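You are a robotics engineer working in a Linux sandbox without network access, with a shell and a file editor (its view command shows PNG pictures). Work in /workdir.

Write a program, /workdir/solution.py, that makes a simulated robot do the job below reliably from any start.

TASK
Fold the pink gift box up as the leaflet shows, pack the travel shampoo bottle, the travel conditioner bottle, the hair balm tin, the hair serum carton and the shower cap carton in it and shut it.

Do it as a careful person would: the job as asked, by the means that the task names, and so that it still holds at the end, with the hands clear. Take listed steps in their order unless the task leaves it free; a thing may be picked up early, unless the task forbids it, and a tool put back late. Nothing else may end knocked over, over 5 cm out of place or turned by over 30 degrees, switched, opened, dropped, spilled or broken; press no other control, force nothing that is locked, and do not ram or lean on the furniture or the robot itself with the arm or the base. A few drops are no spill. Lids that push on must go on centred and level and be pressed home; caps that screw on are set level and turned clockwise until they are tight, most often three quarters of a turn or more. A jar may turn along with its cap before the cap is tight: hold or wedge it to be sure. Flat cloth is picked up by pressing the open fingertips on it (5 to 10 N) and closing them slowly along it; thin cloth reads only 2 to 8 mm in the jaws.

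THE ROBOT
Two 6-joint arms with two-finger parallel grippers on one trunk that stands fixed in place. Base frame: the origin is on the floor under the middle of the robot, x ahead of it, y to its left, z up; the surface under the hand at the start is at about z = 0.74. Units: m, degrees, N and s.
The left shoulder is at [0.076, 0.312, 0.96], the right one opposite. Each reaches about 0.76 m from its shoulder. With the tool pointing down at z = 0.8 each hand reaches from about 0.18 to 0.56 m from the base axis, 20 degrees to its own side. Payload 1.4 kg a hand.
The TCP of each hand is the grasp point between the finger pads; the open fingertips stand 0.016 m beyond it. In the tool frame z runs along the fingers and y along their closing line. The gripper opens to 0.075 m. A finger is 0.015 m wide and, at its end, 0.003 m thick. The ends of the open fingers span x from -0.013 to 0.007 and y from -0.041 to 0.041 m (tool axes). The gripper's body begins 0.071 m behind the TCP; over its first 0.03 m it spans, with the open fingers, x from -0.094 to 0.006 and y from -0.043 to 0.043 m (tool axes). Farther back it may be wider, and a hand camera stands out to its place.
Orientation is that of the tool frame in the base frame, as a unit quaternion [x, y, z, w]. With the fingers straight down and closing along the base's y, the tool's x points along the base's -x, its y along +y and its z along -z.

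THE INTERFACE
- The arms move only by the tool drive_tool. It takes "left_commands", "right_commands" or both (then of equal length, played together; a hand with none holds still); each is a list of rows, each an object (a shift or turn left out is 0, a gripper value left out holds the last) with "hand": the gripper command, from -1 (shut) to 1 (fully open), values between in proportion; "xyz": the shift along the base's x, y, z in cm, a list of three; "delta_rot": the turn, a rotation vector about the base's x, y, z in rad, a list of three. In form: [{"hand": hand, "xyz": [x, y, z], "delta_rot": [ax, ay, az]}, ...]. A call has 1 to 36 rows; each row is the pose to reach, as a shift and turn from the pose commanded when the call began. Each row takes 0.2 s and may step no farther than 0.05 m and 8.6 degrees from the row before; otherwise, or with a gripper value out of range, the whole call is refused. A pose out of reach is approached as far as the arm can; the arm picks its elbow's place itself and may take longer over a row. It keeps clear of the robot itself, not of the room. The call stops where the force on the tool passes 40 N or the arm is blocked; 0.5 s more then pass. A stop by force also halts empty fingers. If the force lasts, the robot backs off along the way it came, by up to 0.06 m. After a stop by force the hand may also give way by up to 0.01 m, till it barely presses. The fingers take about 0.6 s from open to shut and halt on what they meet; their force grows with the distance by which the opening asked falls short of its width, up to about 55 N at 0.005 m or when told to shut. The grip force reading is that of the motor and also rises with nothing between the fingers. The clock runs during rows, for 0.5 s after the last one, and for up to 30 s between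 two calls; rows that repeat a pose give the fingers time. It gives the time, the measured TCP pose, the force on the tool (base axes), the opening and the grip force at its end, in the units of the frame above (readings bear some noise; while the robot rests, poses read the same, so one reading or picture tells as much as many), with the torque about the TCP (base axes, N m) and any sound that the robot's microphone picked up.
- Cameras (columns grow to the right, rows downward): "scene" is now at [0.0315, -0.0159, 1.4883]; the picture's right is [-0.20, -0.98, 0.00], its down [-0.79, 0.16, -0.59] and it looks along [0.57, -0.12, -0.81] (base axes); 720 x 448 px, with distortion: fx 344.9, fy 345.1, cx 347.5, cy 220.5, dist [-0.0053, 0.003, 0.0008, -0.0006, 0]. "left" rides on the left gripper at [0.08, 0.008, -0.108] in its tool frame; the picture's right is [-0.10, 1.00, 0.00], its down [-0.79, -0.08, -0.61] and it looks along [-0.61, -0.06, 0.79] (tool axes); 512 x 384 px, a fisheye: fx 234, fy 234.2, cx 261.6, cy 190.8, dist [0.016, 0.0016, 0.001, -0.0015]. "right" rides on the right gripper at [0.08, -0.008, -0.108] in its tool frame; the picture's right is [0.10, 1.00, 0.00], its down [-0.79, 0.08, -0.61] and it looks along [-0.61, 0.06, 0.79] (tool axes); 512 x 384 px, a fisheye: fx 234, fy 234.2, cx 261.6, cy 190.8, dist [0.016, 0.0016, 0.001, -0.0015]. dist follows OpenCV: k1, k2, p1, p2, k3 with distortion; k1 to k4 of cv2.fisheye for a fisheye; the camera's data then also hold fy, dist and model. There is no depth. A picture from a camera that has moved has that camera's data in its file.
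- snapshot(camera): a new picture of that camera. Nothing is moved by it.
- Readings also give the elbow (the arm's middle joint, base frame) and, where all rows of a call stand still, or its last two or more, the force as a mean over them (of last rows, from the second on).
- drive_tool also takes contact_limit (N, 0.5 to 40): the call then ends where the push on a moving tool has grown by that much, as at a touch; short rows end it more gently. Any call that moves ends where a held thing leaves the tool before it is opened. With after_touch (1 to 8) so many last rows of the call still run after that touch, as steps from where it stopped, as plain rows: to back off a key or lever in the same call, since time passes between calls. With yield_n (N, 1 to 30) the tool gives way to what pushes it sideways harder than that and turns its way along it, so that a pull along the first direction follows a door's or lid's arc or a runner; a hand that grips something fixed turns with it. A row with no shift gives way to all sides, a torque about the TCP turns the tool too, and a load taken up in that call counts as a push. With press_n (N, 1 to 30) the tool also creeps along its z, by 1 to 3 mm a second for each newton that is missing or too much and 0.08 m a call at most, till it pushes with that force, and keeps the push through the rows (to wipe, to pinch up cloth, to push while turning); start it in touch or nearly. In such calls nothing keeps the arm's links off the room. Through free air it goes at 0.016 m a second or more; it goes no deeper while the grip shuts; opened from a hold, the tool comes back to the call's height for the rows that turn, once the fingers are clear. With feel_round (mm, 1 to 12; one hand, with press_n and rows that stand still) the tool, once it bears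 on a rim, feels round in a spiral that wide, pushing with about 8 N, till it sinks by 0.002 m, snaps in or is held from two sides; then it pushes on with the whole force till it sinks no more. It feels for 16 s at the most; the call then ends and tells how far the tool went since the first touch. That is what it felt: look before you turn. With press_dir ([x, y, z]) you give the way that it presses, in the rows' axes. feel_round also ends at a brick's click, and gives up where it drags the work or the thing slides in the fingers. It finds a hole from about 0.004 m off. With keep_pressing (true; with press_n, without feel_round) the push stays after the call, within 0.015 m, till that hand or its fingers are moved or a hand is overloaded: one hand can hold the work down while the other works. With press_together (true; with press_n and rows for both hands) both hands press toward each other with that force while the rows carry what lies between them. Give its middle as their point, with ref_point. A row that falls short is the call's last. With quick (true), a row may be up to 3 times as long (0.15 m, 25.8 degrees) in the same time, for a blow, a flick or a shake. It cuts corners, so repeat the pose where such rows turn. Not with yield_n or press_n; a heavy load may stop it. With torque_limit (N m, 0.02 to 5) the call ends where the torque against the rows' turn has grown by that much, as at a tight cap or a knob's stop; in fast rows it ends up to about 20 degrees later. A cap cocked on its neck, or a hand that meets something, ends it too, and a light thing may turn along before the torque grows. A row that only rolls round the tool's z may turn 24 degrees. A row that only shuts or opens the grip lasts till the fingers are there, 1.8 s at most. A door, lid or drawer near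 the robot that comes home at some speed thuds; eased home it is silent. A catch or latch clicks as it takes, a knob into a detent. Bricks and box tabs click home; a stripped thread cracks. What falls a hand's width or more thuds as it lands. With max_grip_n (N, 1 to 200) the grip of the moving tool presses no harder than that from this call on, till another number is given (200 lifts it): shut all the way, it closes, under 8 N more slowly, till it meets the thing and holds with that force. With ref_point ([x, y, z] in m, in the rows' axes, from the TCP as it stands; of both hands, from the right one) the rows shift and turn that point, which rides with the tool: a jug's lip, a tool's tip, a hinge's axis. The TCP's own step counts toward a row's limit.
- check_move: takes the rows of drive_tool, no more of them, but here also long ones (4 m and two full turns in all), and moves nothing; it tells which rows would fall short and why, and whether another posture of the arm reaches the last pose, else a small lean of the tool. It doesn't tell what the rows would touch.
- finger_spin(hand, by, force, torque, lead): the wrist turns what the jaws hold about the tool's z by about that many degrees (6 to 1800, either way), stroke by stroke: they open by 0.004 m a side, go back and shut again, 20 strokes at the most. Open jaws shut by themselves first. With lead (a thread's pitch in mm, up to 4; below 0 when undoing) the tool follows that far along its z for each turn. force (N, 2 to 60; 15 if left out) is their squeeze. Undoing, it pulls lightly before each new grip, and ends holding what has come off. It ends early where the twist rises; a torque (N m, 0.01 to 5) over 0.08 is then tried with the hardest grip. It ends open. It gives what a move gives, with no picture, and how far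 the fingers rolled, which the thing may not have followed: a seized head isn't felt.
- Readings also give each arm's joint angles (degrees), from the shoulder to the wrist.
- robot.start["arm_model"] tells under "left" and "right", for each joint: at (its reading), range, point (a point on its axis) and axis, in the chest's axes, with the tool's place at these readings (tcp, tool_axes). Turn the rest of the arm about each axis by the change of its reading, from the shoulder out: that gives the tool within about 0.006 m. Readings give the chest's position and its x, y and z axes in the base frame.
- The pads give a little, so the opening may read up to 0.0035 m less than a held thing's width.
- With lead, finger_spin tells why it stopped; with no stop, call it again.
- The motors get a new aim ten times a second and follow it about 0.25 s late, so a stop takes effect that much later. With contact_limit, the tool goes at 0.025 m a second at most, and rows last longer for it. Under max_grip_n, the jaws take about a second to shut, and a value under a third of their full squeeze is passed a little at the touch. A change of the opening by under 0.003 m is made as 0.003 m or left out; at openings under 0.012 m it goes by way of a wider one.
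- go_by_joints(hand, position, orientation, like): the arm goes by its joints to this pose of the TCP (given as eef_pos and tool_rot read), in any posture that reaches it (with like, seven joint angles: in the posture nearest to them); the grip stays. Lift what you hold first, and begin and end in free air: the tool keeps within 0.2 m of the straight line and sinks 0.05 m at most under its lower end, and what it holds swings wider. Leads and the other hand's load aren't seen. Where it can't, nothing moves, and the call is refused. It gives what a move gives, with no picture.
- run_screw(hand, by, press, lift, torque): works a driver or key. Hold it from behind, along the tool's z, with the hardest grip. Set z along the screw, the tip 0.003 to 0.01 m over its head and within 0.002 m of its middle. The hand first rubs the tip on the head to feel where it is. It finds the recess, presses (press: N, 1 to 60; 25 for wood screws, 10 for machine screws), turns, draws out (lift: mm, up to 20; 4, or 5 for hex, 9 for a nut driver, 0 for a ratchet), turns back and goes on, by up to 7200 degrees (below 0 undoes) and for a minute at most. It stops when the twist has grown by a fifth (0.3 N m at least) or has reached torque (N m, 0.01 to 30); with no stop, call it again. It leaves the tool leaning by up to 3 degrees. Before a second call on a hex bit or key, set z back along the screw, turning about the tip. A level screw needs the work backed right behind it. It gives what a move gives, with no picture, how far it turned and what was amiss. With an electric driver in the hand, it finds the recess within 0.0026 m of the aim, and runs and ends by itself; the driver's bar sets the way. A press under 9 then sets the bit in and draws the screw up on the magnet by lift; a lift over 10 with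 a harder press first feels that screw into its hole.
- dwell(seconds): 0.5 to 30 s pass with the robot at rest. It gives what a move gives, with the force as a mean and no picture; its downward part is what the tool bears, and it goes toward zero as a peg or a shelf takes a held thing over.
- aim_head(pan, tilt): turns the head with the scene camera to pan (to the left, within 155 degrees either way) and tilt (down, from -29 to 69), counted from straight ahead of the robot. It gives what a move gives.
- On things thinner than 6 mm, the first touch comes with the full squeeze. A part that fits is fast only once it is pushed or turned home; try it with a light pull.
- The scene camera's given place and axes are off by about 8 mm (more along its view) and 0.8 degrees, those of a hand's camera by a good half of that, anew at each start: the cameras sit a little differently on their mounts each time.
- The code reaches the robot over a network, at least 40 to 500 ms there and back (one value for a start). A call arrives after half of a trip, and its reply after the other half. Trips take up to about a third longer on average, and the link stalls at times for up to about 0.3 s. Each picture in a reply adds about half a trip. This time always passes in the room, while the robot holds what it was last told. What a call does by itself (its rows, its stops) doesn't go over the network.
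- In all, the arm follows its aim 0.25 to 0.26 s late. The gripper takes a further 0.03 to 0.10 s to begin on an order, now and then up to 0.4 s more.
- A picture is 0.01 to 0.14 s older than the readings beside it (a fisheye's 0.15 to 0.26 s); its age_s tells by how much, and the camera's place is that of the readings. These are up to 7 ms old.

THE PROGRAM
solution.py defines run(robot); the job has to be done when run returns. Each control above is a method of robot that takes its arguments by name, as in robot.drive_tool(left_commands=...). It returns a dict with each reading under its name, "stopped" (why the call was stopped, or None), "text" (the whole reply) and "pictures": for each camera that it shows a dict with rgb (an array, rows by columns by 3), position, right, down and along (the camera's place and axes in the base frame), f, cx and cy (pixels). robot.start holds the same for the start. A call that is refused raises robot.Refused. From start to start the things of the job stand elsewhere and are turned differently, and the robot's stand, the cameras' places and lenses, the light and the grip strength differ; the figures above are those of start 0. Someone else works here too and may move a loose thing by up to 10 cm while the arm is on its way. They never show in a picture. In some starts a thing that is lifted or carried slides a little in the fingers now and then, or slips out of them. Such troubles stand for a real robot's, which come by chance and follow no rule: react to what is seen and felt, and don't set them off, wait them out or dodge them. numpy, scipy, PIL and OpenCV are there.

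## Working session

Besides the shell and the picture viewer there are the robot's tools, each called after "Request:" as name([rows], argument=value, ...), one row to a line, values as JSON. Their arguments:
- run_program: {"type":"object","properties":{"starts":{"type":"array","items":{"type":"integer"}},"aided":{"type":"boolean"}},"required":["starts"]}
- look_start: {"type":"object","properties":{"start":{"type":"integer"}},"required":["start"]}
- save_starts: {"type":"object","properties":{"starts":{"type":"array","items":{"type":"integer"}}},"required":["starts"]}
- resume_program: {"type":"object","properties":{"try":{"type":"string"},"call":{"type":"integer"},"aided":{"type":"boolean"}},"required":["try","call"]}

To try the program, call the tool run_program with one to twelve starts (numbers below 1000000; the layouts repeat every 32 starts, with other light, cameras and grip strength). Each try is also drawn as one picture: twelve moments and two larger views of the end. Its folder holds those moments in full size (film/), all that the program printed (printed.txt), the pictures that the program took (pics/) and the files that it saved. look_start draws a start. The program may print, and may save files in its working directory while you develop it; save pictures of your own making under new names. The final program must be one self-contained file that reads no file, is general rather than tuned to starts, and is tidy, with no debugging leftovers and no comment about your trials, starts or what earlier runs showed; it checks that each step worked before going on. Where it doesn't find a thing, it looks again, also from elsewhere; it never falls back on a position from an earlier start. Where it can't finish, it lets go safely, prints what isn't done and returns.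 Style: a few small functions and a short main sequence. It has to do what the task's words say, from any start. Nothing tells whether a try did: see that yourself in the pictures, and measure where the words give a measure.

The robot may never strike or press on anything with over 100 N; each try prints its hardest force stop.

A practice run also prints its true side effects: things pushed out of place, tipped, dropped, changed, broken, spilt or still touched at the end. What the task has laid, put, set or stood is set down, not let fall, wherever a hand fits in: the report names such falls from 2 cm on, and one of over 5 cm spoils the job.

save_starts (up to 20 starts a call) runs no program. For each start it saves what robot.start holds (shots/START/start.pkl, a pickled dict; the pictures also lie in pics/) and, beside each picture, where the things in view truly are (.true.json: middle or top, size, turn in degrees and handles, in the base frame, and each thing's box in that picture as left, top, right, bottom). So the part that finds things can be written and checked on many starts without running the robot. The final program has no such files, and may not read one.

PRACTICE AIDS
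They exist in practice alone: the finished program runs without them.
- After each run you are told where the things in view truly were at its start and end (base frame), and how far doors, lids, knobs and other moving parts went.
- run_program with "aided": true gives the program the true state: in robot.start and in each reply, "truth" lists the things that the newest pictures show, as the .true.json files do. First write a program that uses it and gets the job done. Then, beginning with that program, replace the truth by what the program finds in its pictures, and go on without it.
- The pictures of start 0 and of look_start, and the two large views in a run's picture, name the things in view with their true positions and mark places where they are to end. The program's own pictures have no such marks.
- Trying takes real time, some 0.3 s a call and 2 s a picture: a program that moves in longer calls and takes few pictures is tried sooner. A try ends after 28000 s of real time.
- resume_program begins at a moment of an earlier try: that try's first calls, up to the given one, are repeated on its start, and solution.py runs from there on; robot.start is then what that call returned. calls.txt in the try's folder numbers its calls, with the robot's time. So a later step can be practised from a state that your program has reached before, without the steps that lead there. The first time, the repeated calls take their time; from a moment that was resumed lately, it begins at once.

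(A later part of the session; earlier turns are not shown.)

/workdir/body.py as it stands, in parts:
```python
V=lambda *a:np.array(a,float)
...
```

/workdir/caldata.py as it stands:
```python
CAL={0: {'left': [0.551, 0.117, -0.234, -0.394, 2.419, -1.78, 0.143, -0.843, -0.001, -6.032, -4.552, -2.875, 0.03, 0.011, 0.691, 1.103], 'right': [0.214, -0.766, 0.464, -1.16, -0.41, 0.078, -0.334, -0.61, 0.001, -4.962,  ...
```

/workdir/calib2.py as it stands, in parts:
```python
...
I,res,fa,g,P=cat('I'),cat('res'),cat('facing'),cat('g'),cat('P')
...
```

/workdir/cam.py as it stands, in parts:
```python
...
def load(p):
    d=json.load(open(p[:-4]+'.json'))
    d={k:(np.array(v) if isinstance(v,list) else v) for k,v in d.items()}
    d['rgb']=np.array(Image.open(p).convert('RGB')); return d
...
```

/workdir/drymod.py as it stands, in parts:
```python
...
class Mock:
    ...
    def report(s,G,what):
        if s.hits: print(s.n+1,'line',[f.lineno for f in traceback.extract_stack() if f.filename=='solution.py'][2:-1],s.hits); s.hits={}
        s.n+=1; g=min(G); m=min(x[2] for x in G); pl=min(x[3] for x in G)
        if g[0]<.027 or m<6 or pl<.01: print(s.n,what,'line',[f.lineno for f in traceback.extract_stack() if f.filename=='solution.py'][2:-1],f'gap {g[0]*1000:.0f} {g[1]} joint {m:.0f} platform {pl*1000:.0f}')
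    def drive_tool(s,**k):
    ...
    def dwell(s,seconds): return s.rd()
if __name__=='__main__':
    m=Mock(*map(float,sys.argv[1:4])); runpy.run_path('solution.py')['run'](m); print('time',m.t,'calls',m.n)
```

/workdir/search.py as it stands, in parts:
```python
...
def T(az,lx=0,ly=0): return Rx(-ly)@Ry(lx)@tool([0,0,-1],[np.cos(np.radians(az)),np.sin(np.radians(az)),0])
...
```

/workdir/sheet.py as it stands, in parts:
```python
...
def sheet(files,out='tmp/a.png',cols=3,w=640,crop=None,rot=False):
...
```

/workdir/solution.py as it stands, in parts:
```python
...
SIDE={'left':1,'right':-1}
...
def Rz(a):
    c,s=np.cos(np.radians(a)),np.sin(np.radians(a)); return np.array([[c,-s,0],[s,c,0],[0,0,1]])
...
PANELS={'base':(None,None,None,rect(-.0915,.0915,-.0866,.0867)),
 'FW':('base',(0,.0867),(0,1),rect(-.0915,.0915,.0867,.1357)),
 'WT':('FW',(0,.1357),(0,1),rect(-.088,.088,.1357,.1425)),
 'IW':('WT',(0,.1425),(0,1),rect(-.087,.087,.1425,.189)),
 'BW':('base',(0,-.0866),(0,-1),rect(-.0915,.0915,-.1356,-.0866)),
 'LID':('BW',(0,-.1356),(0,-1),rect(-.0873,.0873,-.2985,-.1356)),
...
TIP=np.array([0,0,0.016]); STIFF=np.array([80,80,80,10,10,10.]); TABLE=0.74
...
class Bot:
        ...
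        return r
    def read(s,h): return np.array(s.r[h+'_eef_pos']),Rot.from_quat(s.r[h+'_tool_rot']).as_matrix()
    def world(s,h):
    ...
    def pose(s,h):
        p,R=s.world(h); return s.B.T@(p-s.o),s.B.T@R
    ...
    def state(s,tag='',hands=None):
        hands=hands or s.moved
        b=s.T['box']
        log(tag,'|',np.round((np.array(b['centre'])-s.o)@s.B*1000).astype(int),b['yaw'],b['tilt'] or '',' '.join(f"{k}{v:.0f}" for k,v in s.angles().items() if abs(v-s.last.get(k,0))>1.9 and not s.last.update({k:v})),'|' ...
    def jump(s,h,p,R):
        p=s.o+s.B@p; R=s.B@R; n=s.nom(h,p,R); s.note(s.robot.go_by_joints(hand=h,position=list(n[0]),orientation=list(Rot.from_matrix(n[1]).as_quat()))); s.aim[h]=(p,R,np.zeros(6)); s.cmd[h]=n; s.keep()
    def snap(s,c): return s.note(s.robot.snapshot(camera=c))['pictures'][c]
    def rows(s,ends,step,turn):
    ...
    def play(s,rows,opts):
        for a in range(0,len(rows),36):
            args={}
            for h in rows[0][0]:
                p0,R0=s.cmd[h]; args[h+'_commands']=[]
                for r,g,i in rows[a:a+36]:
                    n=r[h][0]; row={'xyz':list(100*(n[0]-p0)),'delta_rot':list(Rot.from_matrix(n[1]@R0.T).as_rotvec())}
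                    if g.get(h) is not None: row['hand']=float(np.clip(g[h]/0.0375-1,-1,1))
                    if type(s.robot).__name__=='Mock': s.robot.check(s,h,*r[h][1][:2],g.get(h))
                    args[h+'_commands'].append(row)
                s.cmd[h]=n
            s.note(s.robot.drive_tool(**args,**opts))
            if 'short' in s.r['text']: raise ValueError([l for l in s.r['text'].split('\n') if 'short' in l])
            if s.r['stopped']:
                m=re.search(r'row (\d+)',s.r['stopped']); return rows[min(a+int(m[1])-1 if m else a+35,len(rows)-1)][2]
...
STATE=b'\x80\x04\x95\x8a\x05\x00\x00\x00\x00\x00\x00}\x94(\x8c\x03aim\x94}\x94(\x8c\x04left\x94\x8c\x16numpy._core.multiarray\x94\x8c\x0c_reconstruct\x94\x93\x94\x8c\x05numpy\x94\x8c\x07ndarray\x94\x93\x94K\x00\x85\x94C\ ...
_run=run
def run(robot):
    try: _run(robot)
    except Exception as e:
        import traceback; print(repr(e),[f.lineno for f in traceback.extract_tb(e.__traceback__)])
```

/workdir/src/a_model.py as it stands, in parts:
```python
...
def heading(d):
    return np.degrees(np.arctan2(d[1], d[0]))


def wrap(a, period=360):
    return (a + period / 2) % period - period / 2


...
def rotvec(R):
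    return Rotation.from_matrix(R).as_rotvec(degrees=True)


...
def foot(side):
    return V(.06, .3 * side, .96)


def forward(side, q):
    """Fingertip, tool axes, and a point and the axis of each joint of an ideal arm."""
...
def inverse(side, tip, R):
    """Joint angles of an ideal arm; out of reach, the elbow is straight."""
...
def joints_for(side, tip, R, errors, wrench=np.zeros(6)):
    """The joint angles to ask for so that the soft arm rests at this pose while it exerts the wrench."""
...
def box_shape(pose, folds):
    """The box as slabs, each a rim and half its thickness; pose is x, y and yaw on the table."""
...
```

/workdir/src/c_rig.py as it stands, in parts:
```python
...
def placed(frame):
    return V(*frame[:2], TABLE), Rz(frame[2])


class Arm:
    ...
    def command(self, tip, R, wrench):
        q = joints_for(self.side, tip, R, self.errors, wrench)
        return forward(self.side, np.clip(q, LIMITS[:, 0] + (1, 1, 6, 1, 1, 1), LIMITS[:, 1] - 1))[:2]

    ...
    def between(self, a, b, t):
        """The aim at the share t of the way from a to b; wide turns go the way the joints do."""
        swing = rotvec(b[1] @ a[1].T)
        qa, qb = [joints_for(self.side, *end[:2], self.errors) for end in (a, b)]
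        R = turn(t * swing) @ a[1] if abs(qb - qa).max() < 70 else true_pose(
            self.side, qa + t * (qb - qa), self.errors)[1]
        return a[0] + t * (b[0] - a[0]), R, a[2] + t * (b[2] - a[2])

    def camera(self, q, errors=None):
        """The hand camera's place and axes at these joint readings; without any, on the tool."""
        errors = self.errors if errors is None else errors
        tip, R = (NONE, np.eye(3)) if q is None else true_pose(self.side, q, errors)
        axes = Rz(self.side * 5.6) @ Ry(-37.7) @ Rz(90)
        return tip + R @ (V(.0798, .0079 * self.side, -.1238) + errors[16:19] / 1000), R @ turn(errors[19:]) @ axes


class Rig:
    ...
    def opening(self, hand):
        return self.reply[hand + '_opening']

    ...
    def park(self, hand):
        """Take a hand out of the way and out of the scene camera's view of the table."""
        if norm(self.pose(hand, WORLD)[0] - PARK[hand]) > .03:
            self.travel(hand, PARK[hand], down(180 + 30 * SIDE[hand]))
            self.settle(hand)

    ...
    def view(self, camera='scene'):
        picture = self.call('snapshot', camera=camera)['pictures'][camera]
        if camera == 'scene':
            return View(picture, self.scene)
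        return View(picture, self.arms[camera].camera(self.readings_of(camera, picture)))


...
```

```bash
cd /workdir && for r in 046 047 050 051 052 053 054 057 058 059 061; do echo "== $r"; sed -n '/^def run(robot):/,/^STATE/p' runs/${r}_start0/solution.py | grep -v '^STATE' | head -12 | cut -c1-330; done; ls runs/062_start0; cat runs/062_start0/printed.txt | head
```

```text
== 046
def run(robot):
    b=Bot(robot,CAL[0]); b.boxframe(); b.snap('scene')
    b.jump('left',V(-.1,.15,.1),T(90)); b.jump('right',V(.1,-.05,.08),T(90))
    far(b); b.boxframe(); near(b); b.snap('scene'); front_ears(b); b.snap('scene'); front(b); b.snap('scene')
_run=run
def run(robot):
    try: _run(robot)
    except Exception as e:
        import traceback; print(repr(e),[f.lineno for f in traceback.extract_tb(e.__traceback__)])
== 047
def run(robot):
    b=Bot(robot,CAL[0]); b.snap('scene'); b.boxframe(); b.fold['LS']=85
    near(b); b.snap('scene'); front_ears(b); b.snap('scene'); front(b); b.snap('scene')
def run(robot):
    try: _run(robot)
    except Exception as e:
        import traceback; print(repr(e),[f.lineno for f in traceback.extract_tb(e.__traceback__)])
== 050
def run(robot):
    b=Bot(robot,CAL[0]); b.snap('scene')
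    front2(b); b.snap('scene'); b.snap('left'); b.state(); log(b.r['text'])
def run(robot):
    try: _run(robot)
    except Exception as e:
        import traceback; print(repr(e),[f.lineno for f in traceback.extract_tb(e.__traceback__)])
== 051
def run(robot):
    b=Bot(robot,CAL[0]); b.snap('scene'); b.fold.update(LS=90,RS=90,LF=90,RF=90,FW=90,WT=90,IW=90); b.boxframe()
    b.move(left=[handle(up=.06,g=.04)],right=[W(V(-.09,-.1,.1),T(200,0,-10)),W(V(-.09,-.1,.1),T(125,5,0))])
    take_front(b); back_ears(b); b.snap('scene'); raise_lid(b); b.snap('scene'); b.snap('left'); b.state()
def run(robot):
    try: _run(robot)
    except Exception as e:
        import traceback; print(repr(e),[f.lineno for f in traceback.extract_tb(e.__traceback__)])
== 052
def run(robot):
    b=Bot(robot,CAL[0]); b.snap('scene'); b.fold.update(LS=90,RS=90,LF=90,RF=90,FW=90,WT=90,IW=90,LB=90,RB=90,BW=39,LID=13); b.boxframe()
    if type(robot).__name__=='Mock': b.jump('left',handle()['p'],handle()['R']); b.jump('right',V(0,-.3,.2),T(180,-18,-40))
    b.move(right=[W(V(0,-.28,.24),T(180,-18,-35))])
    carry(b,.475,-.01,-28); b.snap('scene'); b.boxframe(); b.move(right=[wingpt(1,0,.075,.23)]); wing(b,1)
    b.move(right=[W(wingpt(1,0,0,.24)['p']*[0,1,1],T(290,0,-28)),wingpt(-1,0,.075,.24)]); wing(b,-1); b.snap('scene'); b.state()
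def run(robot):
    try: _run(robot)
    except Exception as e:
        import traceback; print(repr(e),[f.lineno for f in traceback.extract_tb(e.__traceback__)])
== 053
def run(robot):
    b=Bot(robot,CAL[0]); b.snap('scene'); b.boxframe(); b.fold.update(LS=90,RS=90,LF=90,RF=90,FW=90,WT=90,IW=90,LB=90,RB=90,BW=39,LID=13,LW=66,RW=66)
    if type(robot).__name__=='Mock': w=wingpt(-1,68,0,.22); b.jump('left',handle()['p'],handle()['R']); b.jump('right',w['p'],w['R'])
    b.move(right=[W(flappt(39,13,0,0,.09)['p'],T(240,0,-35),.075)])
    flap(b); b.snap('scene'); b.move(right=[W(V(0,-.23,.1),T(270))]); crease_wing(b,1); crease_wing(b,-1); b.snap('scene'); b.state()
def run(robot):
    try: _run(robot)
    except Exception as e:
        import traceback; print(repr(e),[f.lineno for f in traceback.extract_tb(e.__traceback__)])
== 054
def run(robot):
    b=Bot(robot,CAL[0]); b.snap('scene'); b.boxframe(); b.fold.update(LS=90,RS=90,LF=90,RF=90,FW=90,WT=90,IW=90,LB=90,RB=90,BW=39,LID=13,LW=66,RW=66)
    if type(robot).__name__=='Mock': w=wingpt(-1,68,0,.22); b.jump('left',handle()['p'],handle()['R']); b.jump('right',w['p'],w['R'])
    b.move(right=[W(flappt(39,13,0,0,.09)['p'],T(240,0,-35),.075)])
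    flap(b); b.snap('scene'); b.move(right=[W(V(0,-.23,.1),T(270))]); crease_wing(b,1); crease_wing(b,-1); b.snap('scene'); b.state()
def run(robot):
    try: _run(robot)
    except Exception as e:
        import traceback; print(repr(e),[f.lineno for f in traceback.extract_tb(e.__traceback__)])
== 057
def run(robot):
    b=Bot(robot,CAL[0]); b.snap('scene'); b.fold.update(LS=90,RS=90,LF=90,RF=90,FW=90,WT=90,IW=90,LB=90,RB=90,BW=0,LID=4,LW=94,RW=94,FL=94); b.boxframe()
    if type(robot).__name__=='Mock': b.jump('left',handle()['p'],handle()['R']); b.jump('right',V(-.07,-.22,.09),T(270))
    b.move(right=[W(V(0,-.25,.12),T(220,0,-20))])
    carry(b,.40,-.04,-6); b.snap('scene'); b.boxframe(); shut(b)
def run(robot):
    try: _run(robot)
    except Exception as e:
        import traceback; print(repr(e),[f.lineno for f in traceback.extract_tb(e.__traceback__)])
== 058
def run(robot):
    b=Bot(robot,CAL[0]); b.snap('scene'); b.boxframe(); b.fold.update(LS=90,RS=90,LF=90,RF=90,FW=90,WT=90,IW=90,LB=90,RB=90,BW=39,LID=13,LW=66,RW=66)
    if type(robot).__name__=='Mock': w=wingpt(-1,68,0,.22); b.jump('left',handle()['p'],handle()['R']); b.jump('right',w['p'],w['R'])
    b.move(right=[W(flappt(39,13,0,0,.09)['p'],T(240,0,-35),.075)])
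    flap(b); b.snap('scene'); log(b.angles()['FL'] if 'FL' in b.angles() else 0); crease_flap(b,5); log(b.angles().get('FL')); crease_flap(b,100); log(b.angles().get('FL'))
    b.move(right=[W(V(0,-.23,.1),T(270))]); crease_wing(b,1); crease_wing(b,-1); b.snap('scene'); b.state(); log(b.angles())
    b.move(right=[W(V(0,-.25,.12),T(220,0,-20))])
    carry(b,.40,-.04,-6); b.snap('scene'); b.boxframe(); shut(b); log(b.angles())
def run(robot):
    try: _run(robot)
    except Exception as e:
        import traceback; print(repr(e),[f.lineno for f in traceback.extract_tb(e.__traceback__)])
== 059
def run(robot):
    b=Bot(robot,CAL[0]); b.snap('scene'); b.boxframe(); b.fold.update(LS=90,RS=90,LF=90,RF=90,FW=90,WT=90,IW=90,LB=90,RB=90,BW=39,LID=13,LW=66,RW=66)
    if type(robot).__name__=='Mock': w=wingpt(-1,68,0,.22); b.jump('left',handle()['p'],handle()['R']); b.jump('right',w['p'],w['R'])
    b.move(right=[W(flappt(39,13,0,0,.09)['p'],T(240,0,-35),.075)])
    flap(b); b.move(right=[W(V(0,-.23,.1),T(270))]); crease_wing(b,1); crease_wing(b,-1); b.snap('scene'); b.state()
    b.move(right=[W(V(0,-.25,.12),T(220,0,-20))])
    carry(b,.40,-.04,-6); b.snap('scene'); b.boxframe(); shut(b); log(b.angles())
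def run(robot):
    try: _run(robot)
    except Exception as e:
        import traceback; print(repr(e),[f.lineno for f in traceback.extract_tb(e.__traceback__)])
== 061
def run(robot):
    b=Bot(robot,CAL[0]); b.snap('scene'); b.boxframe(); b.fold.update(LS=90,RS=90,LF=90,RF=90,FW=90,WT=90,IW=90,LB=90,RB=90,BW=0,LID=4,LW=96,RW=96,FL=66)
    if type(robot).__name__=='Mock': b.jump('left',handle()['p'],handle()['R']); b.jump('right',V(0,-.25,.12),T(220,0,-20))
    shut(b); tuck(b); log(b.angles())
def run(robot):
    try: _run(robot)
    except Exception as e:
        import traceback; print(repr(e),[f.lineno for f in traceback.extract_tb(e.__traceback__)])
calls.txt
film
film.png
log.txt
pics
printed.txt
solution.py
state.pkl
```

```bash
cd /workdir && cat runs/046_start0/log.txt | sed 's/  */ /g' | cut -c1-150; python3 -c "
import json
t=json.load(open('shots/0/pics/000_scene.true.json'))
for x in t['things'][:5]: print(x)
print([x['name'] for x in t['things']])"
```

```text
down | [0 0 2] 176.0 | l[ 0 3 -3] a0 F[ 0 2 -21] o0 r[-2 -1 0] a1 F[ 1 1 -2] o60 
up | [0 0 6] 175.0 3 RS3 | l[ 2 4 -3] a1 F[ 3 0 -22] o0 r[-52 5 -14] a11 F[0 0 0] o60 
again | [0 0 3] 175.0 1 RS1 | l[ 0 4 -3] a1 F[ 0 1 -22] o0 r[ 0 -2 0] a0 F[-1 0 -6] o60 
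up | [-26 1 67] 176.0 44 RS43 LS6 BW12 | l[ 1 4 -3] a2 F[ 4 -1 -22] o0 r[-6 7 -2] a2 F[-6 1 -2] o60 
back | [-3 0 23] 175.0 14 RS14 LS2 BW3 | l[ 2 4 -3] a2 F[ 5 0 -22] o0 r[-9 5 3] a2 F[-4 4 -1] o60 
under | [0 0 9] 175.0 5 RS5 BW1 | l[ 0 4 -3] a1 F[ 2 0 -21] o0 r[ 2 -1 3] a1 F[2 0 0] o75 
push | [-1 0 10] 175.0 5 | l[ 2 4 -3] a2 F[ 3 -1 -21] o0 r[-7 2 0] a2 F[-7 3 0] o75 
tilt | [0 0 1] 175.0 RS-0 LS32 | l[ 2 4 -3] a2 F[ 5 -1 -22] o0 r[-6 3 3] a2 F[-9 2 -5] o75 
edge 52 f8.5 | [ 0 -1 4] 175.0 1 | l[ 2 4 -3] a2 F[ 4 -1 -22] o0 r[2 3 2] a1 F[-7 3 -2] o75 
edge 66 f8.3 | [-1 -1 7] 175.0 4 RS4 | l[ 2 4 -3] a2 F[ 5 -2 -24] o0 r[10 2 5] a2 F[-9 2 -1] o68 
edge 80 f8.5 | [-1 -1 2] 175.0 RS-0 LS91 | l[ 2 4 -3] a2 F[ 5 -1 -23] o0 r[-15 6 5] a4 F[-3 1 -3] o60 
edge 95 f5.7 | [-1 -1 2] 175.0 LS99 | l[ 1 4 -3] a2 F[ 4 0 -22] o0 r[-6 7 4] a2 F[-3 1 -2] o52 
over 110 f5.0 at 107 r33 | [-1 -1 2] 175.0 | l[ 1 4 -3] a2 F[ 2 0 -22] o0 r[-2 7 3] a2 F[-5 0 -3] o52 
over 128 f6.2 at 123 r31 | [-1 -1 2] 175.0 LS113 | l[ 1 4 -3] a1 F[ 3 0 -21] o0 r[0 7 1] a2 F[-3 0 -4] o52 
over 149 f7.7 at 143 r30 | [-1 -1 1] 175.0 LS136 LF-2 LB-2 | l[ 1 4 -3] a1 F[ 3 0 -22] o0 r[0 6 2] a2 F[-4 1 -7] o52 
over 149 f9.4 at 146 r31 | [-1 -1 1] 175.0 LS138 LF-5 LB-5 | l[ 1 4 -3] a1 F[ 3 0 -22] o0 r[-1 7 1] a1 F[-5 0 -8] o52 
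over 149 f10.4 at 147 r31 | [-1 -1 1] 175.0 | l[ 1 4 -3] a1 F[ 4 -2 -21] o0 r[-2 7 1] a1 F[-5 1 -8] o52 
free | [-1 -1 2] 175.0 LS80 LB-1 | l[ 0 4 -3] a1 F[ 1 0 -22] o0 r[-2 0 -3] a0 F[0 0 0] o51 
released | [-1 -1 2] 175.0 RS7 LF-1 | l[ 0 3 -3] a1 F[0 1 2] o0 
taken | [-2 2 1] 174.0 LS89 | r[-4 -2 -2] a1 F[ 2 0 -17] o2 
down | [-2 2 1] 174.0 | l[1 0 0] a1 F[ 0 2 -4] o75 
push | [-1 2 1] 174.0 | r[-10 -2 -4] a2 F[ -3 0 -21] o2 l[ 2 -2 -1] a1 F[ 8 -3 -1] o75 
tilt | [-1 2 1] 174.0 RS31 | r[-10 -2 -4] a2 F[ -3 0 -20] o2 l[ 1 -2 1] a1 F[10 -4 -5] o75 
edge 52 f8.5 | [0 2 2] 174.0 RS38 | r[-9 -2 -4] a2 F[ -4 1 -22] o2 l[-3 0 2] a1 F[ 8 -4 -1] o75 
edge 66 f8.3 | [0 3 1] 174.0 RS56 | r[-9 -2 -4] a2 F[ -3 1 -21] o2 l[-2 0 5] a1 F[ 5 0 -3] o68 
edge 80 f7.6 | [0 3 1] 174.0 RS99 | r[-9 -2 -4] a2 F[ -2 2 -22] o2 l[18 -7 7] a4 F[ 1 2 -2] o60 
edge 95 f4.4 | [0 3 1] 174.0 RS105 | r[-6 -2 -3] a2 F[ -1 0 -20] o2 l[ 7 -6 4] a2 F[ 3 -1 -1] o51 
over 110 f4.0 at 108 r36 | [0 3 1] 174.0 | r[-6 -2 -3] a2 F[ 0 0 -20] o2 l[ 2 -6 4] a2 F[ 5 -1 -2] o51 
over 128 f5.2 at 128 r36 | [0 3 1] 174.0 RS124 | r[-7 -2 -3] a2 F[ -1 1 -20] o2 l[ 4 -7 3] a2 F[ 5 -3 -3] o51 
over 149 f6.2 at 139 r37 | [1 3 1] 174.0 RS136 RF-2 RB-2 | r[-5 -2 -3] a2 F[ -1 0 -22] o2 l[ 2 -7 7] a2 F[ 5 0 -6] o51 
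over 149 f9.1 at 143 r37 | [1 3 1] 174.0 RS139 RF-6 RB-7 | r[-6 -2 -3] a2 F[ 0 2 -21] o2 l[ 3 -7 5] a2 F[ 5 -2 -7] o51 
over 149 f11.0 at 145 r37 | [1 3 1] 174.0 RS141 RF-10 RB-10 | r[-8 -2 -4] a2 F[ -1 0 -21] o2 l[ 4 -7 4] a2 F[ 5 -2 -8] o52 
free | [1 3 1] 174.0 RS81 RF-1 RB-1 | r[-4 -2 -2] a2 F[ 1 0 -21] o2 l[-2 1 -2] a0 F[ 2 -3 0] o51 
{'name': 'pink gift box', 'centre': [0.461, -0.174, 0.741], 'size': [0.183, 0.173, 0.003], 'yaw': 164.0, 'tilt': 0, 'foot_top_z': [0.74, 0.743], 'box': [340, 215, 413, 280]}
{'name': 'travel shampoo bottle', 'centre': [0.52, 0.21, 0.75], 'size': [0.09, 0.036, 0.02], 'yaw': -56.0, 'tilt': 0, 'foot_top_z': [0.74, 0.76], 'box': [203, 236, 240, 267]}
{'name': 'pink gift box inside', 'top': [0.461, -0.176, 0.743], 'size': [0.156, 0.136], 'yaw': 164.0}
{'name': 'travel conditioner bottle', 'centre': [0.324, 0.156, 0.75], 'size': [0.09, 0.036, 0.02], 'yaw': 165.0, 'tilt': 0, 'foot_top_z': [0.74, 0.76], 'box': [237, 301, 260, 344]}
{'name': 'hair balm tin', 'centre': [0.475, 0.343, 0.75], 'size': [0.051, 0.051, 0.02], 'yaw': 72.0, 'tilt': 0, 'foot_top_z': [0.74, 0.76], 'box': [153, 265, 178, 288]}
['pink gift box', 'travel shampoo bottle', 'pink gift box inside', 'travel conditioner bottle', 'hair balm tin', 'hair serum carton', 'shower cap carton', 'pink gift box right side', 'pink gift box right front ear', 'pink gift box right back ear', 'pink gift box front wall', 'pink gift box wall top', 'pink gift box inner wall', 'pink gift box back wall', 'pink gift box right lid wing', 'pink gift box left side']
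```

```bash
cd /workdir && mkdir -p old && mv b_front.py b_lid.py b_shut.py b_sides.py body.py bound.pkl cal0.py calib.py calib2.py chk.pkl fing.py fing2.py parts.py reach.py search.py mk dry old/ && cat > dev.py <<'EOF'


# ================================================================ practice logging
import pickle, sys, time as _time, traceback, base64
LOG=open('log.txt','w')
def log(*a): print(*a,file=LOG,flush=True)
np.set_printoptions(precision=1,suppress=True,linewidth=220)
SHORT={'right side':'RS','left side':'LS','right front ear':'RF','left front ear':'LF','right back ear':'RB','left back ear':'LB','front wall':'FW','wall top':'WT','inner wall':'IW','back wall':'BW','lid':'LID','right lid wing':'RW','left lid wing':'LW','lid flap':'FL'}
MINE={'near side':'RS','far side':'LS','near front ear':'RF','far front ear':'LF','near back ear':'RB','far back ear':'LB','front':'FW','top':'WT','inner':'IW','back':'BW','lid':'LID','near wing':'RW','far wing':'LW','flap':'FL'}
D=dict(n=0,T={},shown={},t0=_time.time(),frames={})
def ints(v): return '['+' '.join(str(int(round(x))) for x in v)+']'
def dump(*x):
    with open('data.pkl','ab') as f: pickle.dump(x,f)
def _where():
    f=[x for x in traceback.extract_stack() if x.filename==_where.__code__.co_filename and not x.name.startswith('_') and x.name not in('run','call','play','move','<module>','<lambda>','<listcomp>')]
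    return '>'.join(x.name for x in f[-2:])+f':{f[-1].lineno}' if f else ''
def _truth(rig,reply):
    out=[]; S=D['shown']
    for t in reply.get('truth',[]):
        k=t['name'].replace('pink gift box','box').replace('box ',''); D['T'][k]=t
        if k=='box':
            v=V(*(V(*t['centre'])-placed(rig.box)[0])@placed(rig.box)[1]*1000,wrap(t['yaw']-180-rig.box[2]),t['tilt'])
            if abs(v-S.get(k,99)).max()>1.4: S[k]=v; out.append('box'+ints(v))
        elif k in SHORT and 'now' in t:
            if abs(t['now']-S.get(k,0))>1.9: S[k]=t['now']; out.append(f"{SHORT[k]}{t['now']:.0f}")
        elif k in ITEMS:
            v=V(*(V(*t['centre'])-(0,0,.75))*1000,t['yaw'],t['tilt'])
            if abs(v-S.get(k,999)).max()>2.5: S[k]=v; out.append(ITEMS[k].colour+ints(v))
    return ' '.join(out)
_call=Rig.call
def _logged(rig,control,**a):
    D['n']+=1
    try: reply=_call(rig,control,**a)
    except rig.robot.Refused as e: log(D['n'],_where(),'REFUSED',str(e)[:150]); D['n']-=1; raise
    hands=[h for h in SIDE if h+'_commands' in a or a.get('hand')==h]; Q=placed(rig.box)[1]
    s=' '.join(f"{h[0]}{ints(rig.lag(h)*1000)}a{norm(rotvec(rig.pose(h,WORLD)[1]@rig.arms[h].aim[1].T)):.0f}F{ints(-Q.T@rig.reply[h+'_contact_force'])}o{rig.opening(h)*1000:.0f}" for h in hands)
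    notes=[l[:110] for l in reply['text'].split('\n') if re.search('heard|short',l)]+(['STOP '+reply['stopped'][:80]] if reply.get('stopped') else [])
    log(D['n'],f"{rig.reply['time']:.0f}s",_where(),a.get('camera',''),s,'|',_truth(rig,reply),*notes)
    return reply
Rig.call=_logged
def _spy(name,show):
    f=globals()[name]
    def _g(*a,**k):
        r=f(*a,**k); m=show(r,*a,**k)
        if m: log('  =',name,m)
        return r
    globals()[name]=_g
def _items(r,view,*a,**k):
    return ' '.join(ITEMS[n].colour+(ints([*(p[:2]-D['T'][n]['centre'][:2])*1000,wrap(p[2]-D['T'][n]['yaw'],180)*(ITEMS[n].colour!='white')]) if n in D['T'] else ints(p*(1000,1000,1))) for n,p in r.items()) or 'none'
_spy('find_items',_items)
def _cal(r,rig,hand,*a):
    arm=rig.arms[hand]; dump('cal',hand,arm.errors,arm.sightings); res=[]
    for q,place,axes,W in arm.sightings:
        p,R=arm.camera(q); res.append(f"{'f' if q is None else ''}{norm(p-place)*1000:.0f}/{norm(rotvec(R@axes.T)):.1f}")
    return f"{hand} {arm.errors} "+' '.join(res)
_spy('calibrate',_cal)
_spy('refit_camera',lambda r,*a:f"{ints(r.values[:3]*1000)} {r.values[3:]} n{r.count}")
if 'locate' in globals():
    def _loc(r,rig,*names,**k):
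        t=D['T'].get('box')
        if not t: return f"{rig.box*(1000,1000,1)} "+' '.join(f"{MINE[n]}{rig.folds[n]:.0f}" for n in names)
        inv={v:k for k,v in SHORT.items()}; dump('loc',D['n'],rig.box,dict(rig.folds),names,D['T'],rig.scene)
        return 'err'+ints([*(rig.box[:2]-t['centre'][:2])@Rz(rig.box[2])[:2,:2]*1000,wrap(rig.box[2]+180-t['yaw'])])+' '+' '.join(f"{MINE[n]}{rig.folds[n]:.0f}/{D['T'].get(inv[MINE[n]],{}).get('now',-99):.0f}" for n in names)
    _spy('locate',_loc)
_init=Rig.__init__
def _start(rig,robot):
    _init(rig,robot); D['rig']=rig
    if STATE:
        s=pickle.loads(base64.b64decode(STATE)); D['n']=s.pop('n')
        for h,a in s.pop('arms').items(): rig.arms[h].__dict__.update(a)
        rig.__dict__.update(s)
    log(_truth(rig,robot.start))
Rig.__init__=_start
def _step(i,f):
    def _g(rig):
        s={k:v for k,v in rig.__dict__.items() if k not in('robot','reply','arms')}
        dump('state',i,D['n'],pickle.dumps({**s,'n':D['n'],'arms':{h:a.__dict__ for h,a in rig.arms.items()}}))
        log(f"== {i} {f.__name__} call {D['n']} robot {rig.reply['time']:.0f}s real {_time.time()-D['t0']:.0f}s"); f(rig)
    return _g
STEPS=[(n,_step(i,f)) for i,(n,f) in enumerate(STEPS)][FIRST:LAST]
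_run=run
def run(robot):
    try: _run(robot)
    except Exception as e: print(repr(e),[f.lineno for f in traceback.extract_tb(e.__traceback__)]); log('CRASH',traceback.format_exc())
    log(f"== end robot {D['rig'].reply['time']:.0f}s real {_time.time()-D['t0']:.0f}s from {_time.strftime('%X',_time.gmtime(D['t0']))}")
EOF
cat > mk <<'EOF'
#!/usr/bin/env python3
"""./mk [-f] [-r RUN -s STEP] [-l LAST]: build solution.py from src/ (-f: final, without logging); with -r it begins at that step"""
import argparse,glob,pickle,py_compile,base64
p=argparse.ArgumentParser(); p.add_argument('-f',action='store_true'); p.add_argument('-r'); p.add_argument('-s',type=int,default=0); p.add_argument('-l',type=int); p.add_argument('-x'); a=p.parse_args()
src=''.join(open(f).read() for f in sorted(glob.glob('src/[a-z]_*.py'))); st=None
if a.r:
    run=glob.glob('runs/'+a.r+'*')[0]
    with open(run+'/data.pkl','rb') as f:
        try:
            while 1:
                x=pickle.load(f)
                if x[0]=='state' and x[1]==a.s: st=base64.b64encode(x[3]); print(run,'call',x[2])
        except EOFError: pass
    assert st
if a.x: src+=open(a.x).read()
if not a.f: src+=f'STATE={st!r}; FIRST={a.s}; LAST={a.l}\n'+open('dev.py').read()
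open('solution.py','w').write(src); py_compile.compile('solution.py',doraise=True)
EOF
chmod +x mk; cat opt.py | head -30; cat runs/062_start0/calls.txt | tail -5; cat sheet.py; python3 - <<'EOF'
exec(open('caldata.py').read())
import numpy as np; np.set_printoptions(precision=1,suppress=True,linewidth=200)
for k in CAL:
    for h in CAL[k]: print(k,h,np.array(CAL[k][h]))
EOF
```

```text
"""best(hand, pts[(p,F)], box, others) -> orientation (az,lx,ly) with best margins; box=(x,y,yaw)"""
from search import *
from drymod import boxgap
def shp(h,box,p,R,g=0,F=None):
    B=Rz(box[2]); return sh(h,np.array([box[0],box[1],.74])+B@np.array(p,float),B@R,g,None if F is None else B@np.array(F,float))
def score(h,box,pts,R,others=(),g=0):
    r=[shp(h,box,p,R,g,F) for p,F in pts]
    if not all(r): return None
    return min(k[1] for k in r),min(k[2] for k in r)*1000,min([gap(k[0],o[0])*1000 for k in r for o in others]+[200])
def best(h,box,pts,others=(),AZ=range(0,360,15),LX=range(-40,41,10),LY=range(-40,41,10),n=3,g=0,pen=.02,fold=None):
    out=[]
    for a in itertools.product(AZ,LX,LY):
        s=score(h,box,pts,T(*a),others,g)
        if s:
            c=np.min([[k[0]*1000 for k in boxgap(np.array(p,float),T(*a),g,fold)] for p,F in pts],0) if fold else [99]*3; s=(*s,*c)
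            out.append((min(s[0]/12,s[1]/35,s[2]/30,c[0]/6,c[1]/18,c[2]/25,1.3)-pen*np.hypot(a[1],a[2]),a,np.round(s)))
    out.sort(key=lambda t:-t[0])
    for o in out[:n]: print(h,o[1],'joint/plat/gap/blade/body/cam',o[2])
    if not out: print(h,'none')
177 322.8 s drive_tool
178 322.9 s snapshot
179 327.4 s drive_tool
180 327.5 s snapshot
181 327.6 s snapshot
import sys,glob
from PIL import Image, ImageDraw
def sheet(files,out='tmp/a.png',cols=3,w=640,crop=None,rot=False):
    ims=[]
    for f in files:
        im=Image.open(f).convert('RGB')
        if rot and 'scene' not in f and 'film' not in f: im=im.rotate(180)
        if crop: im=im.crop(crop)
        im=im.resize((w,int(w*im.height/im.width)),Image.LANCZOS)
        ImageDraw.Draw(im).text((3,3),f.split('/')[-1],fill=(255,255,0)); ims.append(im)
    h=max(i.height for i in ims); S=Image.new('RGB',(w*min(cols,len(ims)),h*((len(ims)+cols-1)//cols)))
    for k,i in enumerate(ims): S.paste(i,(w*(k%cols),h*(k//cols)))
    S.save(out)
def last(): return sorted(glob.glob('runs/*'),key=lambda s:int(s.split('/')[1].split('_')[0]))[-1]
def pics(run=None,pat=''): return [f for f in sorted(glob.glob((run or last())+'/pics/*.png')) if pat in f and '/000_' not in f]
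0 left [ 0.6  0.1 -0.2 -0.4  2.4 -1.8  0.1 -0.8 -0.  -6.  -4.6 -2.9  0.   0.   0.7  1.1]
0 right [ 0.2 -0.8  0.5 -1.2 -0.4  0.1 -0.3 -0.6  0.  -5.  -1.1 -3.6  0.1 -0.1  0.7  1.6]
3 left [-0.4  1.6 -0.7  5.1 -0.9 -1.8  0.2 -0.7  0.  18.7  3.5 -0.1  0.  -0.1  0.9 -0.2]
3 right [ -0.2  -0.6  -0.    5.4  -0.5   0.6   0.1  -2.2  -0.   11.8  -0.5 -17.8   0.2  -0.4   1.2   1.2]
```

```bash
cd /workdir && cat > mock.py <<'EOF'
#!/usr/bin/env python3
"""kinematic dry run: ./mock.py START [-s FIRST] [-l LAST] [-e SEED(s): random arm errors]"""
import argparse,traceback,glob,json,pickle,sys
SRC=''.join(open(f).read() for f in sorted(glob.glob('/workdir/src/[a-z]_*.py')))
exec(compile(SRC,'solution.py','exec'))
from scipy.spatial import cKDTree
np.set_printoptions(precision=1,suppress=True,linewidth=200)
def shape(side,tip,R,g):
    q=inverse(side,tip,R); _,_,P,_=forward(side,q); t=lambda x,y,h:tip+R@[x,y,-h]
    caps=[(P[1],P[2],.045,'upper'),(P[2],P[3],.062,'fore'),(P[3],P[4],.068,'wrist'),(P[4],t(-.044,0,.125),.035,'motor'),
      (t(-.075,-.035,.1),t(-.075,.035,.1),.02,'body'),(t(-.014,-.035,.1),t(-.014,.035,.1),.02,'body'),(t(-.044,-.035,.1),t(-.044,.035,.1),.02,'body'),(t(-.02,0,.14),t(.08,0,.13),.012,'stalk'),(t(.08,0,.124),t(.09,0,.135),.022,'cam')]
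    for s in(1,-1): caps+=[(t(0,s*(g/2+.003),.003),t(-.006,s*(g/2+.01),.08),.006,'finger'),(t(0,s*(g/2+.003),.003),t(-.075,s*(g/2+.01),.08),.006,'finger')]
    return np.concatenate([np.linspace(a,b,9) for a,b,r,n in caps]),np.repeat([c[2] for c in caps],9),np.repeat([c[3] for c in caps],9),q
def armgap(a,b):
    D=norm(a[0][:,None]-b[0],axis=2)-a[1][:,None]-b[1]; i,j=np.unravel_index(D.argmin(),D.shape); return D.min(),a[2][i]+'/'+b[2][j]
def platform(k): return np.min((np.hypot(np.maximum(k[0][:,0]-.19,0),np.maximum(k[0][:,2]-.89,0))-np.where(k[2]=='wrist',.04,k[1]))[27:])
def margin(q):
    m=np.minimum(q-LIMITS[:,0]-(0,0,6,0,0,0),LIMITS[:,1]-q); return m.min(),m.argmin()
_tree={}
def boxtree(folds):
    key=tuple(sorted((k,round(v)) for k,v in folds.items()))
    if key not in _tree:
        P=[np.concatenate([p.mean(0)+t*(p-p.mean(0)) for t in np.linspace(.03,1,int(np.ptp(p,axis=0).max()/.008)+2)]) for p,_ in box_shape(WORLD,folds)]
        _tree[key]=cKDTree(np.concatenate(P)-TABLE*Z),np.concatenate([[n]*len(p) for n,p in zip(PANELS,P)])
    return _tree[key]
def handpts(g):
    P=[];N=[]
    for s in(1,-1):
        for h in np.arange(.03,.086,.005):
            for x in(-.0063-.867*h,-.003-.43*h,.006): P+=[(x,s*g/2,h),(x,s*(g/2+np.interp(h,[0,.02,.04,.07],[.003,.0066,.0137,.025])),h)]; N+=['blade']*2
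    for x in np.linspace(-.094,.006,11):
        for y in np.linspace(-.055,.055,11): P.append((x,y,.087)); N.append('body')
    for x in(.06,.08,.1):
        for y in(-.02,0,.02): P.append((x,y,.11+(x-.06)*.4)); N.append('cam')
    return V(*P)*(1,1,-1),np.array(N)
def boxgap(p,R,g,folds):
    P,N=handpts(g); P=p+P@R.T; t,M=boxtree(folds); d,j=t.query(P); out=[]
    for k in('blade','body','cam'):
        m=N==k; i=d[m].argmin(); out.append(min((d[m][i],k+'/'+M[j[m][i]]),(P[m,2].min(),k+'/table')))
    return out
def truth(s):
    T={}
    for c in ['scene','right','left']:
        for t in json.load(open(f'/workdir/shots/{s}/pics/000_{c}.true.json'))['things']: T[t['name']]=t
    return T
def where():
    f=[x for x in traceback.extract_stack() if x.filename=='solution.py' and x.name not in('run','call','play','move','rows','travel','<module>','<lambda>','<listcomp>','<dictcomp>')]
    return '>'.join(x.name for x in f[-2:])+f':{f[-1].lineno}' if f else ''
class Mock:
    class Refused(Exception): pass
    def __init__(s,start):
        d=pickle.load(open(f'/workdir/shots/{start}/start.pkl','rb')); s.start={k:v for k,v in d.items() if k!='pictures'}; T=truth(start); b=T['pink gift box']
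        s.box=V(*b['centre'][:2],b['yaw']%360-180); s.items={n:V(*T[n]['centre'][:2],T[n]['yaw']) for n in ITEMS if n in T}
        s.told={h:(V(*d[h+'_eef_pos']),Rotation.from_quat(d[h+'_tool_rot']).as_matrix()) for h in SIDE}; s.g={h:.075 for h in SIDE}; s.t=0; s.n=0; s.bad={}; s.pics=0
    def note(s,kind,value,text=''):
        k=(where(),kind)
        if k not in s.bad or value<s.bad[k][0]: s.bad[k]=value,text
    def reply(s):
        r=dict(time=s.t,stopped=None,text=''); s.n+=1
        for h,arm in s.rig.arms.items():
            tip,R=arm.command(*arm.aim[:2],np.zeros(6)); r.update({h+'_eef_pos':tip-R@TIP,h+'_tool_rot':Rotation.from_matrix(R).as_quat(),h+'_opening':s.g[h],h+'_contact_force':-arm.aim[2][:3]})
        return r
    def check(s,hs):
        S={h:shape(SIDE[h],p+R@TIP,R,s.g[h]) for h,(p,R) in s.told.items()}; g,n=armgap(*S.values()); s.note('gap',g*1000,n)
        for h in hs: s.note('platform '+h[0],platform(S[h])*1000)
    def drive_tool(s,**k):
        t0=dict(s.told); hs=[h for h in SIDE if h+'_commands' in k]; last=t0
        for i in range(len(k[hs[0]+'_commands'])):
            last=dict(s.told)
            for h in hs:
                r=k[h+'_commands'][i]; s.told[h]=t0[h][0]+V(*r['xyz'])/100,Rotation.from_rotvec(r['delta_rot']).as_matrix()@t0[h][1]
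                assert norm(s.told[h][0]-last[h][0])<.05 and norm(rotvec(s.told[h][1]@last[h][1].T))<8.6,where()
                if 'hand' in r: s.g[h]=(r['hand']+1)*.0375
            s.check(hs); s.t+=.2
        s.t+=.9; return s.reply()
    def go_by_joints(s,hand,position,orientation,**k): s.told[hand]=V(*position),Rotation.from_quat(orientation).as_matrix(); s.t+=1.5; return s.reply()
    def aim_head(s,**k): s.t+=1.5; return s.reply()
    def dwell(s,seconds): s.t+=seconds; return s.reply()
_command=Arm.command; _rows=Rig.rows
def rows(rig,aims,step,swing):
    a={h:rig.arms[h].aim for h in aims}; out=_rows(rig,aims,step,swing); o,Q=placed(rig.box)
    for h,arm in rig.arms.items():
        for t in np.linspace(0,1,len(out)+1)[1:] if h in aims else ():
            p,R,w=arm.between(a[h],aims[h],t); m,j=margin(joints_for(arm.side,p,R,arm.errors,w)); M.note('joint '+h[0],m,f'q{j}')
            for d,n in boxgap(Q.T@(p-o),Q.T@R,M.g[h],rig.folds): M.note(n.split('/')[0]+' '+h[0],d*1000,n.split('/')[1])
    return out
Rig.rows=rows
def _view(rig,camera='scene'): M.t+=.5; M.pics+=1
Rig.view=_view
def survey(rig):
    for h in SIDE: rig.park(h)
    if np.any(rig.box): M.box=rig.box if M.box is None else M.box
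    rig.box=M.box.copy(); rig.view()
_slide=slide_blank
def slide_blank(rig):
    global survey
    _s=survey
    def survey(rig): _s(rig); M.box=FLAT_PLACE.copy()
    _slide(rig); survey=_s
def sight(rig,hand,play):
    rig.view(); rig.arms[hand].errors=M.errors[hand]; return True
def find_items(view,*a,**k): return dict(M.items)
def holds(rig,name): return True
def free_spot(rig,name,*a):
    rig.park('left'); return V(*[(.3,.17),(.42,.17),(.3,.25),(.42,.25),(.51,.17),(.51,.25),(.3,.33)][M.k%7],0)
_put=put
def put(rig,name,frame,*a,**k): M.items[name]=V(*frame); M.k+=1; return _put(rig,name,frame,*a,**k)
_pull=pull_in
def pull_in(rig,name,pose): _pull(rig,name,pose); M.items[name]=V(*rig.pose('left',WORLD)[0][:2],pose[2])
exec(open('/workdir/mock_more.py').read())
LIM={'gap':45,'platform':15,'joint':8,'blade':3,'body':15,'cam':20}
def go(start,first=0,last=None,seed=None,times=False):
    global M
    M=Mock(start); M.k=0; rng=np.random.default_rng(seed); M.errors={h:LIKELY+(DOUBT*rng.normal(size=22) if seed is not None else 0) for h in SIDE}
    rig=M.rig=Rig(M)
    for i,(n,f) in enumerate(STEPS[:last]):
        if i==first: M.bad={}
        t=M.t; f(rig)
        if times: print(i,f.__name__,f'{M.t-t:.0f}s',end='; ')
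    return M.bad
if __name__=='__main__':
    p=argparse.ArgumentParser(); p.add_argument('starts'); p.add_argument('-s',type=int,default=0); p.add_argument('-l',type=int); p.add_argument('-e',action='store_true'); p.add_argument('-k',type=float,default=1); a=p.parse_args()
    worst={}; starts=eval(f'np.r_[{a.starts}]')
    for s in starts:
        for k,v in go(s,a.s,a.l,s if a.e else None,s==starts[0]).items():
            if v[0]<LIM[k[1].split()[0]]*a.k: worst.setdefault(k,[]).append((*v,s))
        if s==starts[0]: print(f'total {M.t:.0f}s calls {M.n} pics {M.pics}')
    for k,v in worst.items(): m=min(v); print(*k,f'{m[0]:.0f}',m[1],f'(start {m[2]}, {len(v)}x)' if len(starts)>1 else '')
EOF
touch mock_more.py; chmod +x mock.py; time ./mock.py 0:8
```

```text
0 get_ready 49s; 1 make_room 61s; 2 lay_out 77s; total 187s calls 70 pics 39
make_room>put:860 platform l -22  (start 2, 8x)
let_go>set_grip:596 platform l -22  (start 2, 8x)
put>let_go:853 platform l -22  (start 2, 8x)
get_ready>park:626 joint r 4 q3 (start 7, 2x)
pick>look_closer:801 platform l 8  (start 3, 1x)
make_room>pick:841 platform l 5  (start 3, 1x)
pick>set_grip:596 platform l 5  (start 3, 1x)
make_room>pick:843 platform l 5  (start 3, 1x)
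real	1m5.101s
user	1m4.252s
sys	0m0.628s
```

```bash
cd /workdir && python3 - <<'EOF'
from mock import *
for s in range(32):
    T=truth(s)
    for n in ITEMS:
        if n in T and T[n]['centre'][0]<.32: print(s,ITEMS[n].colour,np.round(T[n]['centre'][:2],2).tolist(),T[n]['yaw'],'home',round(heading(foot(1)-V(*T[n]['centre']))),end='; ')
from sheet import sheet
sheet(['runs/062_start0/film/'+sorted(__import__('os').listdir('runs/062_start0/film'))[-1],'shots/3/pics/000_scene.png'],cols=2,w=600)
EOF
ls runs/062_start0/film
```

```text
3 orange [0.26, 0.09] -95.0 home 133; 3 white [0.32, 0.22] -7.0 home 162; 5 orange [0.28, 0.18] 168.0 home 152; 6 purple [0.32, 0.09] -132.0 home 141; 9 orange [0.29, 0.04] -62.0 home 132; 11 orange [0.29, 0.15] 92.0 home 147; 17 blue [0.26, 0.07] -82.0 home 131; 19 purple [0.31, 0.21] -133.0 home 161; 24 green [0.31, 0.16] 105.0 home 150; 25 blue [0.3, 0.04] 12.0 home 133; 00_287s.png
01_304s.png
02_304s.png
03_310s.png
04_310s.png
05_316s.png
06_316s.png
07_323s.png
08_323s.png
09_327s.png
10_327s.png
11_328s.png
```

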